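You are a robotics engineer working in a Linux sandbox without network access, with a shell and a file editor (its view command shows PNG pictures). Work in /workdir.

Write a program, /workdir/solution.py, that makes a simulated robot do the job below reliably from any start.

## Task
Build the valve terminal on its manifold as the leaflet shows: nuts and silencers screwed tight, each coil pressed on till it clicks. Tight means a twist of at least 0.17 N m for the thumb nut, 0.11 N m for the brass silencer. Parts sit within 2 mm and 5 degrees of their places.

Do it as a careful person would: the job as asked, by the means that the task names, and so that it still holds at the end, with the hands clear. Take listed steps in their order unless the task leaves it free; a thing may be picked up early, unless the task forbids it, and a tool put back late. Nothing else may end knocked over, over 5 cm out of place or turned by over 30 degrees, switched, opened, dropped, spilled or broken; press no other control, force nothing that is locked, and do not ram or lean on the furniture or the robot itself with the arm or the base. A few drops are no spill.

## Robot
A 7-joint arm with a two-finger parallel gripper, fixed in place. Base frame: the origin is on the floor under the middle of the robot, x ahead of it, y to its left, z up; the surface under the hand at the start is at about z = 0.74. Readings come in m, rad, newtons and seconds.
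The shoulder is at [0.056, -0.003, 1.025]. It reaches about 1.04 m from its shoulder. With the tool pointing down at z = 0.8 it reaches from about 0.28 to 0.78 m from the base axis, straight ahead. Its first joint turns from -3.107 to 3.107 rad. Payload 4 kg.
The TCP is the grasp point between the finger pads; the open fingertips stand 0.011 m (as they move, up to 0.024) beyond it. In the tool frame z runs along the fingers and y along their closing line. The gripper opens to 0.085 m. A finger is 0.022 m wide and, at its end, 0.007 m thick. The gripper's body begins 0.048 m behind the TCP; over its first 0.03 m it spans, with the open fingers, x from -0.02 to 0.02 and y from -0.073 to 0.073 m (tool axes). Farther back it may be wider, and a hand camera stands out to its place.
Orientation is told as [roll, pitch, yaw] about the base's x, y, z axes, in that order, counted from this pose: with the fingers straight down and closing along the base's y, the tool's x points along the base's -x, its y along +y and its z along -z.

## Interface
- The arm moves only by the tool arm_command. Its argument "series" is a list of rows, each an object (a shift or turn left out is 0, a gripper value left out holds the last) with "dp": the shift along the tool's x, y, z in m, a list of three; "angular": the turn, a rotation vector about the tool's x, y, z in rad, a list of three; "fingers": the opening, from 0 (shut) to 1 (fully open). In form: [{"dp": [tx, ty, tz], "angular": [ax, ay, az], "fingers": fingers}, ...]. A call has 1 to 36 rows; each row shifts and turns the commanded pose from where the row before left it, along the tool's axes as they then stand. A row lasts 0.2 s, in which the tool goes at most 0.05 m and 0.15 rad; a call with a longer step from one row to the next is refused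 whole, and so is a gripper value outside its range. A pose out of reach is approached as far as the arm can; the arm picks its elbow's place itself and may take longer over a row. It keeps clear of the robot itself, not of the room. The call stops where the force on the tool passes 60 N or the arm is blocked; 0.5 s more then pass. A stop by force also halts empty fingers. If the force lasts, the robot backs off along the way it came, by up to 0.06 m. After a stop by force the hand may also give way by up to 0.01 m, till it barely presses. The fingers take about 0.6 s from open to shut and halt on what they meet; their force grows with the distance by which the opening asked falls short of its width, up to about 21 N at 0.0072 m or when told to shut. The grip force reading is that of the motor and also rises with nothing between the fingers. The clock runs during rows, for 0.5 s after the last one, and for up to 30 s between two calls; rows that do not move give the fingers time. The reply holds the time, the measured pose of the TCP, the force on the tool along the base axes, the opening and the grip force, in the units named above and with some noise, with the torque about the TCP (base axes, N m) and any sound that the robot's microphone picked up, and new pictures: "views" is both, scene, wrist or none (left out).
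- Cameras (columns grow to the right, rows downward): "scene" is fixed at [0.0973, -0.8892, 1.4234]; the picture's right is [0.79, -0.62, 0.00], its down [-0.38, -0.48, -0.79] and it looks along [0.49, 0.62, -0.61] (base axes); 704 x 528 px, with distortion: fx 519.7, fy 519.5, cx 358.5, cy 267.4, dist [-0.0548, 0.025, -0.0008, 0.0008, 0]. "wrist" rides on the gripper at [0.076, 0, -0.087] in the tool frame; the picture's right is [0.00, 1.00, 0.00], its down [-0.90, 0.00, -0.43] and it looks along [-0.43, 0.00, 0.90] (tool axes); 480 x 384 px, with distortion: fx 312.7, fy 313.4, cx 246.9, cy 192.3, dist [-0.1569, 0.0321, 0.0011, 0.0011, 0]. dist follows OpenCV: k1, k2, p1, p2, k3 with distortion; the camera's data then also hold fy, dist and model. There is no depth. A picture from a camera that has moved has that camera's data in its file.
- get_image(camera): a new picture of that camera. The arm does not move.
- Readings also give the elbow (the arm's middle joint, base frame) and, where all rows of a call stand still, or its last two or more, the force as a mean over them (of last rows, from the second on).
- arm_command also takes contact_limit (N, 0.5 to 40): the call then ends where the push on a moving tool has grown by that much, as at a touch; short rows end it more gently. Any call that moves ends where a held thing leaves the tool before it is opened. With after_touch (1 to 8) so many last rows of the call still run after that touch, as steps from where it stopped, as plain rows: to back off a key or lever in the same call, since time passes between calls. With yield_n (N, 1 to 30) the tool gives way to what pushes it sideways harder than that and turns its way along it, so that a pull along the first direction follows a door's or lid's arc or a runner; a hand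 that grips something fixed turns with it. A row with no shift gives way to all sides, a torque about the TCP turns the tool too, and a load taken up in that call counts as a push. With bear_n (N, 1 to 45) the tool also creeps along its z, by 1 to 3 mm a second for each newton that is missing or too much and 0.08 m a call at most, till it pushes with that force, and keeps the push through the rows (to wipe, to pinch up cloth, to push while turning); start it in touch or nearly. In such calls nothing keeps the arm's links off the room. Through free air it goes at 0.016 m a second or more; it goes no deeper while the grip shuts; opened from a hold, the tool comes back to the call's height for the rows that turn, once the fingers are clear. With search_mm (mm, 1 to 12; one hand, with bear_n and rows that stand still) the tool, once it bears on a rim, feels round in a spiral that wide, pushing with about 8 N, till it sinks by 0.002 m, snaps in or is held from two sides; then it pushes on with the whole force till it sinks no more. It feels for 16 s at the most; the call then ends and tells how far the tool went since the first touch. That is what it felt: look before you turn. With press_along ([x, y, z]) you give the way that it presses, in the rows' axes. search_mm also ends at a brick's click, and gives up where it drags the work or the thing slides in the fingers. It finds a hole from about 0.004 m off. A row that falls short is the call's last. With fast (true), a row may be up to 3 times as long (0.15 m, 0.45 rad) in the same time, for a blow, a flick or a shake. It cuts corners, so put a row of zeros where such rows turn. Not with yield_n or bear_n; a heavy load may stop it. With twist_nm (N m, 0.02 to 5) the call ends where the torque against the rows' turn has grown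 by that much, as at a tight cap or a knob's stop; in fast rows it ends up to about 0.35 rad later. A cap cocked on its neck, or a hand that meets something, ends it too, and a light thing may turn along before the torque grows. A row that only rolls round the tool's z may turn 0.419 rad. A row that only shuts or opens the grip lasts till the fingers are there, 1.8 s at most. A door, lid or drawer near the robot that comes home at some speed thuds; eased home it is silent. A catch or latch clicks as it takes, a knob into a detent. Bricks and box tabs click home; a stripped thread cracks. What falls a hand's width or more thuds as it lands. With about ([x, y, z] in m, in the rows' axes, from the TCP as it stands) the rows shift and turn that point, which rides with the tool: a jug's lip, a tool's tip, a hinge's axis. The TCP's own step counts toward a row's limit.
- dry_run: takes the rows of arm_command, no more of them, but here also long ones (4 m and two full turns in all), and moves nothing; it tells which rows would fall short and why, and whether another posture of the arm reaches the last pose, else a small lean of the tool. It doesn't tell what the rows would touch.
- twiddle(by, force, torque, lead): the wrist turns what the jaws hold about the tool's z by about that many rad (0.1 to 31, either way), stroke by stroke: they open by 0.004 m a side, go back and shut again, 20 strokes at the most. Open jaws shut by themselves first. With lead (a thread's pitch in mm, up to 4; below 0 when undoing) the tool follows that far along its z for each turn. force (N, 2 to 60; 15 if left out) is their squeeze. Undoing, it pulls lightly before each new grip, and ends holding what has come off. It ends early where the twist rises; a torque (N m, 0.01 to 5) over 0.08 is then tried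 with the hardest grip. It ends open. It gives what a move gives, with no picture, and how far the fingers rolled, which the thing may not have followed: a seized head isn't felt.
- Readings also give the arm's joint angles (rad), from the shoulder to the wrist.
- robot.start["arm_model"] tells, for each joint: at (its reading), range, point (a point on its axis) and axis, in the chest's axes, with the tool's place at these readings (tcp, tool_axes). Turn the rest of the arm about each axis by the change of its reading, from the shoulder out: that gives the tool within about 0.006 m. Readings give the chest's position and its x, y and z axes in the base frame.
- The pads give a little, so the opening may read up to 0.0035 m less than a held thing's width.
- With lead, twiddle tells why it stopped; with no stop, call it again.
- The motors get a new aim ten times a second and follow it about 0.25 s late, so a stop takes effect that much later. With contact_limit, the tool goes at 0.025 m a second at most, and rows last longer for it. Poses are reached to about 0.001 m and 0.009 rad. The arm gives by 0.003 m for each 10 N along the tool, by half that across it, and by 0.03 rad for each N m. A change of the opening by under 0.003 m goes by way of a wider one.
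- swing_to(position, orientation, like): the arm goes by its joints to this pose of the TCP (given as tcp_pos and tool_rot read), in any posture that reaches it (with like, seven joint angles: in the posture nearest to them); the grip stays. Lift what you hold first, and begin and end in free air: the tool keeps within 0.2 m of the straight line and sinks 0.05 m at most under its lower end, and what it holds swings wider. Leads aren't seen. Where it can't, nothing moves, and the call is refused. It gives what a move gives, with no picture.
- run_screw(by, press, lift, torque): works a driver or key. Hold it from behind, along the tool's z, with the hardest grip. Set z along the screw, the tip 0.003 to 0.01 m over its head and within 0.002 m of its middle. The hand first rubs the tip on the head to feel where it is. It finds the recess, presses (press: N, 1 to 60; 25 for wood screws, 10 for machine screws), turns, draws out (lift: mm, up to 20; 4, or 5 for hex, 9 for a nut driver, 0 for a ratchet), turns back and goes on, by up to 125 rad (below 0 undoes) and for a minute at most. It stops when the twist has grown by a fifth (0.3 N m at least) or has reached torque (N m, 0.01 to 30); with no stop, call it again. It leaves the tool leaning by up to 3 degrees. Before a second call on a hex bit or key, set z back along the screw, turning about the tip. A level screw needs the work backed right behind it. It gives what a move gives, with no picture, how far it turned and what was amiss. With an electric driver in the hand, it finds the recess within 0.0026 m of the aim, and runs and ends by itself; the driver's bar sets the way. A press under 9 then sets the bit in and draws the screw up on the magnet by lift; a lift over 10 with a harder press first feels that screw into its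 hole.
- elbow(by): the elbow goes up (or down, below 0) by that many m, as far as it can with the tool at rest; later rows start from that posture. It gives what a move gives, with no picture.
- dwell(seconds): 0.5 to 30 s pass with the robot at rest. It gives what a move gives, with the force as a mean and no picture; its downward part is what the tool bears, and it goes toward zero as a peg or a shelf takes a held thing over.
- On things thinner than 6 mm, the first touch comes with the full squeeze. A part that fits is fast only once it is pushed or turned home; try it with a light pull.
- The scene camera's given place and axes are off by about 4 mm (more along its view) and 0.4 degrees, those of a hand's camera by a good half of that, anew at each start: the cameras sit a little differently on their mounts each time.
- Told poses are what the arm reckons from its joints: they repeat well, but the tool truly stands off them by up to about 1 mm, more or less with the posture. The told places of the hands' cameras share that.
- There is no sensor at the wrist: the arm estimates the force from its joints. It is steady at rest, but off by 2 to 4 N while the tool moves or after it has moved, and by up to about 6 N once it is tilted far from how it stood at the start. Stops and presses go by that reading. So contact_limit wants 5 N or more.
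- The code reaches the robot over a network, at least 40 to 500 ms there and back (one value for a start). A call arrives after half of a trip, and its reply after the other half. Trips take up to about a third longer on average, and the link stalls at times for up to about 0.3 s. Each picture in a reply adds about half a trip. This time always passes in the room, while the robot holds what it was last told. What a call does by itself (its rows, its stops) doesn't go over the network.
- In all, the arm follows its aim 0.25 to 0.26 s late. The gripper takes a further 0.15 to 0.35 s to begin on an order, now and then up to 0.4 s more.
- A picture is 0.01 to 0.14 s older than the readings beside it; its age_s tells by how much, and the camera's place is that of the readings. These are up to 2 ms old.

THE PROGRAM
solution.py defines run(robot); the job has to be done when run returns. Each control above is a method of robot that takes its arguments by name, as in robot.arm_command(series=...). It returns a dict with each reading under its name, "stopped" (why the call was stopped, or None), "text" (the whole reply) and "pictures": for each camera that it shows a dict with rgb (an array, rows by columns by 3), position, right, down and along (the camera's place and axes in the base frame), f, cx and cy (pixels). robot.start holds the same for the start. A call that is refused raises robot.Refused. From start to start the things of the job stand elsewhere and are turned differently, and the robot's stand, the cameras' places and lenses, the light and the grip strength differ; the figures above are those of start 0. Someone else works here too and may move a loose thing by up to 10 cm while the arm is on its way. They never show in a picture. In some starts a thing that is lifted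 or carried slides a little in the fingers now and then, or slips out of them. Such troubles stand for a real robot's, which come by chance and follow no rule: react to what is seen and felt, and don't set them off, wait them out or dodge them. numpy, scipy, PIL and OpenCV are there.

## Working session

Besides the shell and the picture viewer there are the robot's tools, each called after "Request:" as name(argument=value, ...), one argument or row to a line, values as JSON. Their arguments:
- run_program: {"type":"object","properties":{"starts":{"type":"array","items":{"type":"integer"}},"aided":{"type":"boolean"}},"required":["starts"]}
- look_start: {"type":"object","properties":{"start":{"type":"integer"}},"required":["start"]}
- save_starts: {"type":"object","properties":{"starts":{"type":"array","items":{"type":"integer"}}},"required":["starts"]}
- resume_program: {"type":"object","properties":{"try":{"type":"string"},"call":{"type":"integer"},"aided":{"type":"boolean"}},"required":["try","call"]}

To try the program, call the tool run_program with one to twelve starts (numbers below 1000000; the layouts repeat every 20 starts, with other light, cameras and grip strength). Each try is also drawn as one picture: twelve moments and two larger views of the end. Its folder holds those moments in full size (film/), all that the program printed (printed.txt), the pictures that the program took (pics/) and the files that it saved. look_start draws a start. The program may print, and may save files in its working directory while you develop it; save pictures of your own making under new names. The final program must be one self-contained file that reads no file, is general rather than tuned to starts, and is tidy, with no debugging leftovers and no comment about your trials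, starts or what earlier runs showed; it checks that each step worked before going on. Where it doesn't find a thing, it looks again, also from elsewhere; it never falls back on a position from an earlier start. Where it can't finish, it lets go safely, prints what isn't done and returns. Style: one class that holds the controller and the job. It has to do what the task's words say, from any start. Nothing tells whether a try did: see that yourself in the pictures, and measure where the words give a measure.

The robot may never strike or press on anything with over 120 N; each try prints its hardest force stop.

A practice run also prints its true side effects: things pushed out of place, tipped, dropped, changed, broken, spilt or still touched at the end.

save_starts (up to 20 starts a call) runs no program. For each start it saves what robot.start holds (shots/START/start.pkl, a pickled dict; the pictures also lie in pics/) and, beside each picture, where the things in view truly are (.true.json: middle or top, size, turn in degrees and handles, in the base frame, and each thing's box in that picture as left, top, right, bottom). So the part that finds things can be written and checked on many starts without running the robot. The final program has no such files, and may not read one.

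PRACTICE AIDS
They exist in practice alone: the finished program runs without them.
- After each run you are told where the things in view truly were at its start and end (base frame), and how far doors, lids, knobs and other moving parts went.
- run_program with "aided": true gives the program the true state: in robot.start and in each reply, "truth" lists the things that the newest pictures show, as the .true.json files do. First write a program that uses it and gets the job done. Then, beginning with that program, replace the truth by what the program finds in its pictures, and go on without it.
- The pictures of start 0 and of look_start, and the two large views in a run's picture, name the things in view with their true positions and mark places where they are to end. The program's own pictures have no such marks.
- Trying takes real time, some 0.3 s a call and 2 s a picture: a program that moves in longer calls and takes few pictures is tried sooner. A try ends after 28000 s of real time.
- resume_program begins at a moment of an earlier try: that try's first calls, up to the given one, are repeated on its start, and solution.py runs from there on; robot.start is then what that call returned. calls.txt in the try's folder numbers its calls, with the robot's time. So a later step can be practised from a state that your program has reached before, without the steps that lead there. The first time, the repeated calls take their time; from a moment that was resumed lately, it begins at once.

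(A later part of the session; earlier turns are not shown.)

```bash
cd /workdir && cat src/3_parts.py
```

```text
    # ------------------------------------------------------------------------ finding parts

    def _prepare(self, view):
        """Adds to a view its colour maps and its field of edges (as doubled angles)."""
        if hasattr(view, "maps"):
            return
        view.smooth = cv2.GaussianBlur((view.rgb / self.white).astype(np.float32), (0, 0), 0.7)
        logs = np.log(view.smooth + 0.06)
        chroma = logs[..., 0] - logs[..., 1] + 1j * (logs[..., 2] - logs[..., 1])
        view.maps = {}
        for colour, (hue, spread) in HUES.items():
            ratio = chroma / hue
            view.maps[colour] = (ramp(ratio.real, 0.25, 0.65) * ramp(
                np.abs(np.angle(ratio)), spread + 0.08, spread)).astype(np.float32)
        view.maps["dark"] = (ramp(view.smooth.max(2), 0.78, 0.36)
                             * ramp(np.abs(chroma), 0.45, 0.25)).astype(np.float32)
        grey = logs.mean(2)
        filled = cv2.morphologyEx(grey, cv2.MORPH_CLOSE, np.ones((15, 15)))
        view.maps["hole"] = ramp(filled - grey, 0.12, 0.5)
        slopes = [cv2.Sobel(logs, -1, *order, scale=1 / 8) for order in ((1, 0), (0, 1))]
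        field = ((slopes[0] + 1j * slopes[1]) ** 2).sum(2)
        field, strength = np.dstack([field.real, field.imag]), np.abs(field)[..., None]
        view.edges = field / (strength + 0.02 ** 2 + 5 * np.median(strength))
        view.sharp_edges = field / (strength + 0.1 ** 2)
        fine = grey - cv2.GaussianBlur(grey, (0, 0), 1.5)
        field = (cv2.Sobel(fine, -1, 1, 0) + 1j * cv2.Sobel(fine, -1, 0, 1)) ** 2
        field /= cv2.GaussianBlur(np.abs(field), (0, 0), 1.2) + 8 * np.median(np.abs(field)) + 0.003
        view.stripes = cv2.GaussianBlur(np.dstack([field.real, field.imag]), (0, 0), 1.0)
        view.wide_edges = cv2.GaussianBlur(view.edges, (0, 0), 1.2)
        view.hand = placed(view.tool, finger_solids(view.opening)) if view.on_wrist else []

    def _in_frame(self, view, points, margin=3):
        pixels = self._project(view, points)
        return ((pixels > margin) & (pixels < np.array(view.rgb.shape[1::-1]) - margin)).all(-1)

    def _outline(self, shape, pose, view, others=(), spacing=1.6):
        """The shape's edge points that show in a view, and the colours on their two sides."""
        solids, eye = placed(pose, shape), view.pose[:3, 3]
        points, ways = edges(solids, eye, spacing)
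        own = trace(solids, eye, points)[0] > 1 - 0.4 / norm(pose[:3, 3] - eye)
        points, ways = points[own], ways[own]
        shown = self._in_frame(view, points) & (trace(others, eye, points)[0] > 0.99)
        across = unit(np.cross(ways, points - eye))[shown]
        points = points[shown]
        beside = points + np.array([-0.7, 0.7, -2.0, 2.0])[:, None, None] * across
        palette = np.array([s.colour or "metal" for s in solids] + [""])
        sides = palette[trace(solids, eye, beside.reshape(-1, 3))[1]].reshape(4, -1)
        crowded = (sides[0] == sides[1]) & (sides[2] != sides[3])
        side_on = abs(pose[:3, 2] @ unit(pose[:3, 3] - eye)) < 0.7
        maps = {colour: view.maps[colour] for colour in set(sides[:2].ravel()) & set(view.maps)}
        return Record(points=points, across=across, sides=sides[:2], crowded=crowded, maps=maps,
                      share=shown.mean(), knurl=solids[0] if side_on and "knurl" in palette else None)

    def _knurl_match(self, view, head, moves):
        """How much more a nut, seen from its side, shows lengthwise stripes than its surround."""
        centre, axis = head.pose[:3, 3], head.pose[:3, 2]
        sideways = unit(np.cross(axis, view.pose[:3, 3] - centre))
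        frame = np.array([sideways, np.cross(sideways, axis), axis])
        u, v = unit(np.diff(self._project(view, centre + np.outer((-6, 6), axis)), axis=0)[0])
        total = 0.0
        for weight, radius, across, along in KNURL_PATCHES:
            x, z = (grid.ravel() for grid in np.meshgrid(across, along))
            points = centre + np.c_[x, np.sqrt(np.maximum(radius ** 2 - x * x, 0)), z] @ frame
            stripes = self._sample(view.stripes, self._project(view, points[:, None] + moves))
            total += weight * ramp(stripes @ (v * v - u * u, -2 * u * v), 0.0, 0.5).mean(0)
        return total

    def _match(self, view, outline, moves=None):
        """How well edges and colours bear an outline out, as it is or for each move.

        Gives the mean (0 to 1) and the sum of what each point has over chance.
        """
        pixels = self._project(view, outline.points)
        normals = unit(self._project(view, outline.points + outline.across) - pixels)
        if moves is None:
            field, pixels = view.edges, pixels[:, None]
        else:
            field, pixels = view.wide_edges, self._project(view, outline.points[:, None] + moves)
        doubled = np.c_[normals[:, 0] ** 2 - normals[:, 1] ** 2, 2 * normals.prod(1)]
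        edge_match = np.einsum("nok,nk->o", self._sample(field, pixels), doubled) / len(pixels)
        if outline.knurl:
            grooves = self._knurl_match(view, outline.knurl, [(0, 0, 0)] if moves is None else moves)
            match = 0.8 * edge_match + 0.65 * grooves
            return match, len(pixels) * (match - 0.3)
        colour_match, count = 0.0, 0
        for colour, shades in outline.maps.items():
            for side, sign in ((0, -1), (1, 1)):
                inside = outline.sides[side] == colour
                rim = inside & (outline.sides[1 - side] != colour)
                for chosen, way in ((inside, 1), (rim, -1)):
                    if chosen.any():
                        beside = pixels[chosen] + way * sign * 1.8 * normals[chosen, None]
                        colour_match += way * self._sample(shades, beside).sum(0)
                count += inside.sum()
        weight = min(count / 24, 0.5)
        return ((1 - weight) * edge_match + weight * colour_match / max(count, 1),
                len(pixels) * (edge_match - 0.3) + colour_match - 0.4 * count)

    def _edge_offsets(self, view, outline, reach):
        """How far across each outline point the pictured edge lies, and how sure that is."""
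        ticks = np.arange(-reach - 1.2, reach + 1.3, 0.3)
        pixels = self._project(view, outline.points[:, None] + ticks[:, None] * outline.across[:, None])
        shades = self._sample(view.smooth, pixels)
        steps = norm(shades[:, 4:] - shades[:, :-4], axis=2)
        rim = outline.sides[0] != outline.sides[1]
        agreement = np.zeros_like(steps)
        for colour, shades in outline.maps.items():
            sign = 1.0 * (outline.sides[1] == colour) - (outline.sides[0] == colour)
            shade = self._sample(shades, pixels)
            agreement += sign[:, None] * (shade[:, 4:] - shade[:, :-4])
        coloured = rim & np.isin(outline.sides, list(outline.maps)).any(0)
        ticks, rows = ticks[3:-3], np.arange(len(steps))
        left, centre, right = steps[:, :-2], steps[:, 1:-1], steps[:, 2:]
        worth = centre / (centre + 0.08) * (centre >= np.maximum(left, right))
        worth *= np.where(coloured[:, None], 0.3 + 1.2 * ramp(agreement[:, 1:-1], 0, 0.4), 0.8)
        best = (worth * np.exp(-0.5 * (ticks / reach) ** 2)).argmax(1)
        left, centre, right = left[rows, best], centre[rows, best], right[rows, best]
        offsets = ticks[best] + 0.15 * (right - left) / np.maximum(2 * centre - left - right, 1e-6)
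        return offsets, worth[rows, best] ** 2 * ~outline.crowded

    def _fit(self, kind, pose, views, others, slack, reaches, axes=np.eye(3)):
        """Moves a pose till the shape's edges lie on those in the views.

        `slack` says how far the middle may shift along `axes` and the part turn about them.
        """
        centre = apply(pose, MIDDLES[kind])
        stiffness, moved = np.diag(np.array(slack, float) ** -2), np.zeros(6)
        for reach in reaches:
            rows, offsets, weights = [], [], []
            for view in views:
                outline = self._outline(SHAPES[kind], pose, view, others + view.hand)
                if len(outline.points):
                    found, sure = self._edge_offsets(view, outline, reach)
                    rows.append(np.c_[outline.across @ axes,
                                      np.cross(outline.points - centre, outline.across) @ axes])
                    offsets.append(found)
                    weights.append(sure * (250 / norm(centre - view.pose[:3, 3])) ** 2)
            if not rows:
                break
            rows, offsets, weights = map(np.concatenate, (rows, offsets, weights))
            step = np.zeros(6)
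            for width in (reach, 0.5 * reach, 0.35 * reach, 0.35 * reach):
                weighted = rows.T * weights / (1 + ((offsets - rows @ step) / width) ** 2)
                step = np.linalg.solve(weighted @ rows + stiffness,
                                       weighted @ offsets - stiffness @ moved)
            moved += step
            pose = shift(*centre + axes @ step[:3]) @ turn(axes @ step[3:]) @ shift(*-centre) @ pose
            centre = centre + axes @ step[:3]
        return pose

    def _judge(self, kind, pose, views, others, least=0.3):
        """A part at this pose: its mean match, its summed evidence and how much of it shows."""
        part = Record(kind=kind, pose=pose, match=0.0, merit=0.0, shown=0.0, built=False,
                      tries=0, failed=[])
        for view in views:
            outline = self._outline(SHAPES[kind], pose, view, others + view.hand)
            if outline.share > least:
                (match,), (merit,) = self._match(view, outline)
                part.merit += merit
                part.match += outline.share * match
                part.shown += outline.share
        part.match /= max(part.shown, 1e-6)
        return part

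    def _views_of(self, point, views):
        """The few nearest views that have a point in their frame and clear of the fingers."""
        views = [v for v in views if self._in_frame(v, point) and norm(point - v.pose[:3, 3]) < 440
                 and trace(v.hand, v.pose[:3, 3], point[None])[1][0] < 0]
        return sorted(views, key=lambda v: norm(point - v.pose[:3, 3])
                      - 80 * self._in_frame(v, point, 30))[:3]

    def _around(self, point, without=None, within=130):
        """The solids that may hide or touch a part at this point."""
        return [s for s in self._obstacles(without)
                if norm(s.pose[:3, 3] - point) < norm(s.half) + within]

    def _measure(self, kind, pose, views, others):
        """Fits a resting part; it is taken to be square on its support unless a tilt fits better."""
        up, middle, level = pose[2, :3], MIDDLES[kind], None
        reaches = (1.5, 1.0) if kind == "thumb nut" and abs(up[2]) < 0.7 else (4, 2.5, 1.5, 1)
        if is_round(kind) and abs(up[2]) < 0.7:
            square = unit(up * (1, 1, 0))
        else:
            square = np.eye(3)[np.abs(up).argmax()] * np.sign(up[np.abs(up).argmax()])
        if up @ square > np.cos(0.4):
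            level = pose @ shift(*middle) @ turn(turn_onto(square, up)) @ shift(*-middle)
            level = self._fit(kind, level, views, others, (8, 8, 3, 1e-4, 1e-4, 0.3), reaches)
            lowest = apply(level, SKINS[kind])[:, 2].min()
            supports = self.station[2, 3] + np.array([TABLE, BOARD, RESTS.get(kind, BOARD)])
            drop = min(supports - lowest, key=abs)
            if abs(drop) < 4:
                level = self._fit(kind, shift(z=drop) @ level, views, others,
                                  (3, 3, 1e-3, 1e-4, 1e-4, 0.1), (1.5, 1.0))
            level = self._judge(kind, level, views, others)
            if level.match > 0.8 or kind in FLAT_PARTS and level.match > GOOD_MATCH:
                return level
        tilted = self._fit(kind, pose, views, others, (8, 8, 3, 0.15, 0.15, 0.3), reaches + (1,))
        tilted = self._judge(kind, tilted, views, others)
        if level and level.match > tilted.match - 0.03 - 0.04 * is_round(kind):
            return level
        return tilted

    def _cover(self, view, solids):
        """A map that is 0 where the solids show in a view and 1 elsewhere."""
        free = np.ones(view.rgb.shape[:2], np.float32)
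        for s in solids:
            points = skin([s], 15)
            points = points[(points - view.pose[:3, 3]) @ view.pose[:3, 2] > 20]
            if len(points) and self._in_frame(view, points, -40).any():
                hull = cv2.convexHull(np.int32(self._project(view, points).round()))
                cv2.fillConvexPoly(free, hull, 0)
        return cv2.erode(free, np.ones((5, 5)))

    def _seeds(self, view, kind):
        """Pixels about which the view shows something of this kind that isn't known yet."""
        colours = {s.colour for s in SHAPES[kind][:2]} & set(view.maps)
        known = [s for s in self._obstacles()
                 if s.colour in colours | {"mixed"} or (not colours and s.colour != "ground")]
        free = self._cover(view, known + view.hand)
        pixels_per_mm = 0.9 * view.lens[0, 0] / (view.pose[2, 3] - TABLE_HEIGHT)
        if colours:
            size = max(0.3 * SHAPES[kind][0].half[0], 6) * pixels_per_mm
            marks = sum(view.maps[colour] for colour in colours) * free
            heat, least = cv2.GaussianBlur(marks, (0, 0), size), 2.2 * pixels_per_mm / size
        else:
            size, field = 4 * pixels_per_mm, view.sharp_edges * free[..., None]
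            heat = (cv2.GaussianBlur(norm(field, axis=2), (0, 0), size)
                    - 0.85 * norm(cv2.GaussianBlur(field, (0, 0), size), axis=2))
            least = 0.28
        heat += np.linspace(0, 0.01, heat.size).reshape(heat.shape)
        peaks = cv2.dilate(heat, np.ones((int(2.5 * size + 8) | 1,) * 2))
        rows, cols = np.nonzero((heat >= peaks) & (heat > least))
        return [(heat[row, col], np.array([col, row])) for row, col in zip(rows, cols)]

    def _on_bench(self, point):
        x, y, _ = apply(inv(self.station), point)
        return -340 < x < 400 and -475 < y < 520 and norm(point[:2]) > 230

    def _best_move(self, kind, pose, moves, views, least=0.5):
        """The pose after that one of the moves which the views bear out best, and its match."""
        total, shown = -norm(moves, axis=1) / 1000, 0.0
        for view in views:
            outline = self._outline(SHAPES[kind], pose, view, view.hand, 2.5)
            if outline.share > least:
                total = total + outline.share * self._match(view, outline, moves)[0]
                shown += outline.share
        return shift(*moves[total.argmax()]) @ pose, total.max() / max(shown, 1.6 * least)

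    def _home_in(self, kind, pose, views):
        """Tries ever smaller turns of a part that isn't upright, each with its best shift."""
        for angle, span in ((0.2, 6.0), (0.1, 3.0), (0.05, 1.5)):
            ticks = np.linspace(-span, span, 7)
            moves = np.stack(np.meshgrid(ticks, ticks, ticks[1::2]), -1).reshape(-1, 3)
            for axis in (Z, unit(np.cross(Z, pose[:3, 2]))):
                middle = apply(pose, MIDDLES[kind])
                turned = [shift(*middle) @ turn(a * axis) @ shift(*-middle) @ pose
                          for a in (0, angle, -angle)]
                pose = max((self._best_move(kind, p, moves, views) for p in turned),
                           key=lambda trial: trial[1])[0]
        return pose

    def _identify(self, kind, view, pixel, views):
        """The part of this kind that best explains what shows about a pixel, or None."""
        eye, ground = view.pose[:3, 3], self._at_height(view, pixel, TABLE_HEIGHT)[0]
        others, rise = self._around(ground), MIDDLES[kind][2]
        share = trace(others, eye - rise * Z, ground[None] - rise * Z)[0][0]
        middle = eye + min(share, 1.0) * (ground - eye)
        views, length = self._views_of(middle, views), SHAPES[kind][0].half[0]
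        ticks = np.linspace(-1, 1, 13) * (8.5 if is_round(kind) else 13)
        grid = np.stack(np.meshgrid(ticks, ticks, [0]), -1).reshape(-1, 3)
        trials = []
        for attitude in rest_attitudes(kind):
            centred = attitude @ shift(*-MIDDLES[kind])
            height = middle[2] - rise - apply(centred, SKINS[kind])[:, 2].min()
            pose = shift(*self._at_height(view, pixel, height)[0]) @ centred
            pose, match = self._best_move(kind, pose, grid, [view])
            trials.append((match + 0.1 * (attitude[2, 2] > 0.99), pose))
        trials.sort(key=lambda trial: -trial[0])
        found = []
        for match, pose in trials[:4]:
            if match > max(FAIR_MATCH[kind] - 0.14, trials[0][0] - 0.15):
                for _ in range(1 if is_round(kind) else 2):
                    pose = self._fit(kind, pose, [view], others, (8, 8, 1, 0.005, 0.005, 0.3), (4, 2))
                    sight = eye - apply(pose, MIDDLES[kind])
                    rises = np.arange(-9, 24, 1.5)[:, None] * sight / sight[2]
                    pose = self._best_move(kind, pose, rises, views)[0]
                    if not is_round(kind):
                        along = np.arange(-0.6 * length, 0.6 * length, 1.5)[:, None] * pose[:3, 0]
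                        pose = self._best_move(kind, pose, along, views)[0]
                if abs(pose[2, 2]) < 0.9 and match > trials[0][0] - 0.08:
                    pose = self._home_in(kind, pose, views)
                found.append(self._measure(kind, pose, views, others))
        if found and max(part.match for part in found) > 0.4:
            best = max(found, key=lambda part: part.merit)
            found += [self._measure(kind, pose, views, others) for pose in look_alikes(best)]
        found = [part for part in found if self._rests(part, others)]
        return max(found, key=lambda part: part.merit + 6 * part.shown * (part.pose[2, 2] > 0.99),
                   default=None)

    @staticmethod
    def _rests(part, others):
        """Whether a part is borne by something and sunk into nothing."""
        gaps = distance(others, apply(part.pose, SKINS[part.kind]))
        return (part.shown > 0.5 and -5 < gaps.min() < 23
                and distance(others, middle_of(part)[None])[0] > 1)

    def _discover(self, kind, views):
        """Adds the parts of a kind that the views show and that weren't known."""
        seeds = []
        for view in views:
            for heat, pixel in self._seeds(view, kind):
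                point = self._at_height(view, pixel, TABLE_HEIGHT + 14)[0]
                span = norm(point - view.pose[:3, 3])
                if self._on_bench(point) and span < 420:
                    clear = self._in_frame(view, point, 35) * (pixel[1] < 230)
                    seeds.append(Record(view=view, pixel=pixel, point=point,
                                        rank=heat * (1 + clear) / span))
        seeds.sort(key=lambda seed: -seed.rank)
        while seeds:
            group, best = [s for s in seeds if norm(s.point - seeds[0].point) < 16], None
            for seed in group[:3]:
                part = self._identify(kind, seed.view, seed.pixel, views)
                if part and (not best or part.match > best.match):
                    best = part
                if not best or not 0.35 < best.match < GOOD_MATCH:
                    break
            seeds = [s for s in seeds if norm(s.point - group[0].point) >= 16]
            if best and best.match > FAIR_MATCH[kind]:
                self.parts.append(best)
                solids = placed(best.pose, SHAPES[kind])
                seeds = [s for s in seeds if distance(solids, np.linspace(
                    s.point, 0.85 * s.point + 0.15 * s.view.pose[:3, 3], 15)).min() > 6]

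    def _is_known(self, part):
        return any(other is part for other in self.parts)

    def _forget(self, part):
        self.parts = [other for other in self.parts if other is not part]

    def _loose(self, kind=None):
        return [part for part in self.parts
                if not part.built and part is not self.held and kind in (None, part.kind)]

    def _missing(self, kind):
        return sum(part.kind == kind for part in self.parts) < NEEDED[kind]

    def _recheck(self, part, views):
        """Measures a loose part again if the views show it, and forgets it if it is gone."""
        middle = middle_of(part)
        views, others = self._views_of(middle, views), self._around(middle, part)
        if self._judge(part.kind, part.pose, views, others).shown < 0.7:
            return
        fresh = self._measure(part.kind, part.pose, views, others)
        if fresh.match < GOOD_MATCH or fresh.pose[2, 2] < 0.9:
            known = self.parts
            self._forget(part)
            other = self._identify(part.kind, views[0], self._project(views[0], middle), views)
            self.parts = known
            if other and other.merit > fresh.merit + 5:
                fresh = other
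        if fresh.match < FAIR_MATCH[part.kind] - 0.05:
            self._forget(part)
        elif fresh.shown > 1.3 or fresh.pose[2, 2] > 0.9999 or norm(middle_of(fresh) - middle) > 4:
            part.pose, part.match = fresh.pose, fresh.match

    def _observe(self, views, about=None):
        """Brings the map of loose parts up to date, everywhere in the views or about a point."""
        for part in self._loose():
            if about is None or norm(middle_of(part) - about) < 125:
                self._recheck(part, views)
        for kind in NEEDED:
            if self._missing(kind):
                self._discover(kind, views)

    def _locate_leaflet(self, views):
        """Slides and turns the leaflet's outline to where the views show most of it."""
        def pose_at(x, y, yaw):
            return self.station @ shift(x, y) @ moved_to(turn(yaw * Z) @ LEAFLET_POSE, LEAFLET_POSE[:3, 3])

        sheet = np.concatenate([np.linspace((0, -207.5, 0), (0, 207.5, 0), 60)] + [
            np.linspace((0, y, 5), (0, y, 295), 60) for y in (-207.5, 207.5)])
        ways = np.repeat([Y, Z, Z], 60, axis=0)

        def support(place):
            pose, total = pose_at(*place), 0.0
            points = apply(pose, sheet)
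            for view in views:
                pixels = self._project(view, points)
                along = unit(self._project(view, points + ways @ pose[:3, :3].T) - pixels)
                doubled = np.c_[along[:, 1] ** 2 - along[:, 0] ** 2, -2 * along.prod(1)]
                agreement = (self._sample(view.wide_edges, pixels) * doubled).sum(1)
                total += agreement[self._in_frame(view, points)].sum()
            return total

        place = np.zeros(3)
        for _ in range(2):
            place = max((np.r_[x, place[1], yaw] for x in np.arange(-30, 31, 2.5)
                         for yaw in np.arange(-0.09, 0.091, 0.015)), key=support)
            place = max((np.r_[place[0], y, place[2]] for y in np.arange(-120, 121, 2.0)), key=support)
        self.fixtures["leaflet"] = placed(pose_at(*place), LEAFLET)

    def _take_stock(self, views):
        """Maps the fixtures and the loose parts from the first round of views."""
        scene = self._view(self.robot.start["pictures"]["scene"], on_wrist=False)
        self._prepare(scene)
        self._locate_leaflet(views + [scene])
        self._discover("seal plate", views)
        seals = [p.pose for p in self.parts if p.pose[2, 3] > TABLE_HEIGHT + 12]
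        if len(seals) > 1:
            seals.sort(key=lambda pose: pose[:3, 3] @ self.station[:3, 1])
            row = seals[-1][:3, 3] - seals[0][:3, 3]
            rack = shift(*(seals[0][:3, 3] + row / 2)) @ turn(np.arctan2(-row[0], row[1]) * Z)
            self.fixtures["rack"] = placed(rack, RACK)
        self._discover("clamp bar", views)
        for bar in (p.pose for p in self.parts if p.kind == "clamp bar"):
            length = bar[:3, 0] * np.sign(bar[:3, 0] @ self.station[:3, 0])
            board = shift(*bar[:2, 3], TABLE_HEIGHT + 18) @ turn(np.arctan2(length[1], length[0]) * Z)
            self.fixtures["board"] = placed(board, FITTINGS_BOARD)
        for kind in list(NEEDED)[2:]:
            self._discover(kind, views)
```

```bash
cd /workdir && cat src/4_hand.py
```

```text
    # ------------------------------------------------------------------------ handling parts

    def _crowding(self, tool, width, opening, solids):
        """The cost of having the hand at a pose: the less room the more, endless without any."""
        if tool[2, 2] > -0.35 or not (self._reaches(tool) and self._reaches(tool @ shift(z=-HOVER))):
            return np.inf
        body = distance(solids, apply(tool, BODY_POINTS), 30.0).min()
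        if body < 7:
            return np.inf
        shut = distance(solids, apply(tool, finger_points(width, 4)), 10.0).min()
        wide = finger_points(opening, 4) - np.array([0, 9, 28])[:, None, None] * Z
        gaps = distance(solids, apply(tool, wide), 10.0).min(1)
        if min(shut, gaps[0]) < -0.3 or gaps[1:].min() < 0.8:
            return np.inf
        wrist = self._wrist(tool)
        return (ramp(body, 22, 7) + (ramp(gaps, 8, 0) ** 2) @ (1.0, 1.5, 1.0) + ramp(shut, 3, 0)
                + 0.8 * ramp(wrist.span, 700, REACH) + ramp(wrist.swivel, 0.8, 1.8)
                + ramp(wrist.bend, 0.5, 0.28) + 0.08 * abs(wrist.roll)
                + ramp(abs(wrist.roll), 2.4, 2.85))

    def _plan(self, part, goals, final=False):
        """The cheapest grip with which a part can be taken and set at one of the goals, or None."""
        here = self._around(middle_of(part), part, 260)
        there = self._around(goals[0][:3, 3], part, 260)
        best = None
        for grip in sorted(GRIPS[part.kind], key=lambda grip: grip.cost):
            if best and grip.cost >= best.cost:
                break
            if final and not grip.final:
                continue
            arrivals = [self._crowding(goal @ grip.pose, grip.width, grip.width + RELEASE, there)
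                        for goal in goals]
            for margin, narrow in ((18, 0.0), (12, 0.3), (7, 0.9)):
                cost = grip.cost + min(arrivals) + narrow
                if cost >= (best.cost if best else np.inf):
                    break
                for twin in twins(part.kind, part.pose):
                    tool, opening = twin @ grip.pose, grip.width + margin
                    total = cost + self._crowding(tool, grip.width, opening, here) + sum(
                        2 * ramp(norm(tool[:3] - failed[:3], axis=0) @ (20, 20, 20, 1), 30, 0)
                        for failed in part.failed)
                    if total < (best.cost if best else np.inf):
                        best = Record(cost=total, grip=grip, twin=inv(part.pose) @ twin,
                                      opening=opening, goal=goals[int(np.argmin(arrivals))])
        return best

    def _study(self, part):
        """Looks closely at a loose part, from two sides unless it plainly stands upright."""
        middle, views = middle_of(part), []
        for _ in range(2):
            view = self._look(middle, 280 if part.kind == "clamp bar" else 205, unlike=views)
            views += [view] if view else []
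            if views and part.pose[2, 2] > 0.9999 and self._stays(part, views):
                break
        self._observe(views, middle)
        return views

    def _stays(self, part, views):
        """Whether the views show a part well and where it is thought to be."""
        middle = middle_of(part)
        fresh = self._measure(part.kind, part.pose, views, self._around(middle, part))
        return (fresh.shown > (0.3 if part.kind == "clamp bar" else 0.5) and fresh.match > max(0.8 * part.match - 0.05, 0.45)
                and norm(middle_of(fresh) - middle) < 3.5)

    def _pick(self, part, plan, views):
        """Grips and lifts a part as planned; False if it has moved or isn't in the fingers."""
        def target():
            return part.pose @ plan.twin @ plan.grip.pose

        arrived = self._travel(target() @ shift(z=-HOVER), plan.opening)
        view = self._snap()
        if not (arrived and self._stays(part, [view])):
            part.failed.append(target())
            self._observe([view], middle_of(part))
            return False
        part.pose = self._measure(part.kind, part.pose, views + [view],
                                  self._around(middle_of(part), part)).pose
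        tool = target()
        self._slide(tool @ shift(z=-HOVER + 5))
        self._slide(tool @ shift(z=1.5 * (part.kind == "seal plate")), 4.0, contact_limit=8)
        offset = (inv(tool) @ self.tool)[:3, 3]
        if offset[2] > (-1.5 if part.kind in FLAT_PARTS else -3.0):
            self._grip(0)
            if -4.5 < self.opening - plan.grip.width < 2.5:
                offset = (inv(tool) @ self.tool)[:3, 3]
                self.held, part.width, part.anchor = part, self.opening, plan.grip.anchor
                part.grip = shift(-offset[0], 0, -offset[2]) @ inv(plan.grip.pose)
                self._slide(shift(z=28) @ self.aim, 8.0)
                return self._still_held()
            self._grip(plan.opening)
        part.failed.append(tool)
        self._slide(self.aim @ shift(z=-HOVER), 15.0)
        self._observe([self._snap()], middle_of(part))
        return False

    def _still_held(self):
        """Whether a part is in the fingers; one that fell is looked for below."""
        part = self.held
        if part and self.reply["stopped"]:
            self._note(self.robot.dwell(seconds=1.0))
        if part and abs(self.opening - part.width) > 4:
            self.held = None
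            part.pose = moved_to(part.pose, np.r_[self.tool[:2, 3], TABLE_HEIGHT])
            self._slide(shift(z=30) @ self.aim)
            self._lose(part)
        return self.held is not None

    def _lose(self, part):
        """Forgets where a part was thought to be, and looks for it about that place."""
        self._forget(part)
        self._search_near(part.kind, middle_of(part))

    def _measure_in_hand(self):
        """Finds how the held part sits in the fingers now."""
        part, view = self.held, self._snap()
        axes, expected = self.tool[:3, :3], self.tool @ part.grip
        anchor = apply(expected, part.anchor)
        downwards = unit(axes @ (axes[2] * (-1, 0, -1)))
        moves = np.array([across * axes[:, 0] + slid * downwards
                          for across in (0, -0.8, 0.8) for slid in np.arange(-5, 15, 0.8)])
        trials = [self._best_move(part.kind, shift(*anchor) @ turn(pitch * axes[:, 1])
                                  @ shift(*-anchor) @ expected, moves, [view], 0.2)
                  for pitch in (0, -0.08, 0.08, -0.17, 0.17, -0.3, 0.3)]
        found = []
        for pose in (expected, max(trials, key=lambda trial: trial[1])[0]):
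            pose = self._fit(part.kind, pose, [view], [], (1.5, 0.1, 0.3, 1e-3, 0.01, 3e-3),
                             (2.0, 1.5, 1.0, 1.0), axes)
            found.append(self._judge(part.kind, pose, [view], [], 0.1))
        best = found[1] if found[1].match > found[0].match + 0.05 else found[0]
        if best.match > 0.4:
            part.grip = inv(self.tool) @ best.pose

    def _carry(self, goal):
        """Brings the held part to a pose and measures it there; False if it doesn't get there."""
        arrived = self._travel(goal @ inv(self.held.grip))
        if self._still_held() and arrived:
            self._measure_in_hand()
        return self._still_held() and arrived

    def _height_over(self, goal):
        return apply(self.tool @ self.held.grip, self.held.anchor)[2] - apply(goal, self.held.anchor)[2]

    def _lower(self, goal, clear, limit=8):
        """Lowers the held part from `clear` above a pose till it touches; tells the height left."""
        tool = goal @ inv(self.held.grip)
        self._settle(shift(z=clear) @ tool)
        for depth in (3, 7, 11):
            touched = not self._slide(shift(z=-depth) @ tool, 2.5, contact_limit=limit)
            if touched or self._height_over(goal) > 1.2 - depth:
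                break
        return self._height_over(goal)

    def _let_go(self, pose=None):
        """Opens the fingers a little and draws them off the held part."""
        part, self.held = self.held, None
        part.pose = self.tool @ part.grip if pose is None else pose
        self._grip(part.width + RELEASE)
        self._slide(self.aim @ shift(z=-HOVER), 12.0)
        return part

    def _free_spots(self, part):
        """A few spots on the bench's front where a part can be set down, the best first."""
        solids = [s for s in self._obstacles(part) if s is not self.fixtures["table"][0]]
        spots = apply(self.station, [(x, y, TABLE) for x in range(-230, -100, 20)
                                     for y in range(-360, 361, 20)])
        here = self.tool[:3, 3] if part is self.held else middle_of(part)
        room = distance(solids, spots + 6 * Z, 120.0)
        worth = room - norm(spots - here, axis=1) / 30 - np.abs(norm(spots[:, :2], axis=1) - 500) / 4
        chosen = []
        for k in np.argsort(-worth):
            if room[k] > 40 and all(norm(spots[k] - spot) > 110 for spot in chosen):
                chosen.append(spots[k])
        return chosen[:3] or [spots[room.argmax()]]

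    @staticmethod
    def _stands(kind, spot, yaws=np.arange(12) * PI / 6, tilt=0.0):
        """Poses of a part that rests on a spot; the yaws count from facing the robot."""
        centred = turn(tilt * Y) @ shift(*-MIDDLES[kind])
        foot = spot - apply(centred, SKINS[kind])[:, 2].min() * Z
        return [shift(*foot) @ turn((np.arctan2(-spot[1], -spot[0]) + yaw) * Z) @ centred
                for yaw in yaws]

    def _plan_restand(self, part):
        """A plan that stands a part on a free spot, or lays it there so that the next one can."""
        spots = self._free_spots(part)
        for spot in spots:
            plan = self._plan(part, self._stands(part.kind, spot))
            if plan:
                return plan
        if not is_round(part.kind):
            return None
        pose = part.pose
        for spot, yaw in product(spots, (1.1, -1.1, 1.6, -1.6, 0.7, -0.7)):
            part.pose, = self._stands(part.kind, spot, [yaw], PI / 2)
            goals = [part.pose, part.pose @ turn(PI * Z)]
            rises = self._plan(part, self._stands(part.kind, spot))
            part.pose = pose
            plan = rises and self._plan(part, goals)
            if plan:
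                return plan
        return None

    def _put_down(self, goal):
        if self._carry(shift(z=25) @ goal):
            self._lower(goal, 10, 6)
            if self._still_held():
                self._let_go().failed.clear()

    def _set_aside(self):
        """Puts the held part down on a free spot: upright if its grip allows, else as it comes."""
        part, solids = self.held, self._obstacles()
        width, spots = round(part.width), self._free_spots(part)
        options = [(self._crowding(goal @ inv(part.grip), width, width + RELEASE, solids), goal)
                   for spot in spots for goal in self._stands(part.kind, spot)]
        cost, goal = min(options, key=lambda option: option[0])
        if cost < np.inf:
            self._put_down(goal)
        if self.held:
            x, y, z = spots[0]
            self._travel(shift(x, y, z + 90) @ turn(np.arctan2(-y, -x) * Z) @ DOWN)
            self._slide(shift(z=-80) @ self.aim, 4.0, contact_limit=6)
        if self._still_held():
            self._lose(self._let_go())

    def _restand(self, part, views):
        """Moves a part to a free spot, upright or nearer to it; False if it can't be gripped."""
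        plan = self._plan_restand(part)
        if plan and self._pick(part, plan, views):
            self._put_down(plan.goal)
        if self.held:
            self._set_aside()
        return plan is not None

    def _make_room(self, part):
        """Moves away the nearest loose part that can be moved."""
        middle = middle_of(part)
        for other in sorted(self._loose(), key=lambda other: norm(middle_of(other) - middle)):
            if other is not part and norm(middle_of(other) - middle) < 110:
                views = self._study(other)
                if self._is_known(other) and self._restand(other, views):
                    return

    def _survey(self, dx=0.0, dy=0.0, span=310):
        views = [self._look(apply(self.station, (x + dx, y + dy, TABLE)), span) for x, y in SURVEY]
        return [view for view in views if view]

    def _search_near(self, kind, point):
        """Looks from several sides for a part that has gone missing about a point."""
        views = []
        for span in (270, 270, 340, 220):
            if self._missing(kind):
                view = self._look(point, span, unlike=views)
                views += [view] if view else []
                self._discover(kind, views)

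    def _search_bench(self, kind):
        """Looks for a part over the whole bench, from new places each time."""
        for dx, dy, span in ((0, 0, 310), (70, 90, 280), (-60, -80, 280), (110, -60, 250)):
            self._observe(self._survey(dx, dy, span))
            if self._loose(kind):
                return
        raise Unfinished(f"no {kind} was found")

    def _choose(self, kind, seat):
        """The loose part to take next: one on the manifold first, else a plain and near one."""
        def cost(part):
            x, y, _ = apply(inv(self.station), middle_of(part))
            return (part.tries + 3 * ramp(part.match, GOOD_MATCH, 0.5) - part.pose[2, 2]
                    + norm(middle_of(part) - seat[:3, 3]) / 1000 - 5 * (abs(x) < 65 and abs(y) < 185))

        if not self._loose(kind):
            self._search_bench(kind)
        return min(self._loose(kind), key=cost)

    def _fetch(self, kind, seat):
        """Takes a part of this kind in a grip fit for the seat; gives the pose that it goes to."""
        for _ in range(14):
            part = self._choose(kind, seat)
            part.tries += 0.4
            views = self._study(part)
            if self._is_known(part):
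                plan = self._plan(part, twins(kind, seat), final=True)
                if plan and self._pick(part, plan, views):
                    return plan.goal
                if not plan and not self._restand(part, views):
                    part.tries += 1
                    self._make_room(part)
            if not self._is_known(part):
                self._search_near(kind, middle_of(part))
        raise Unfinished(f"no {kind} could be picked up")
```

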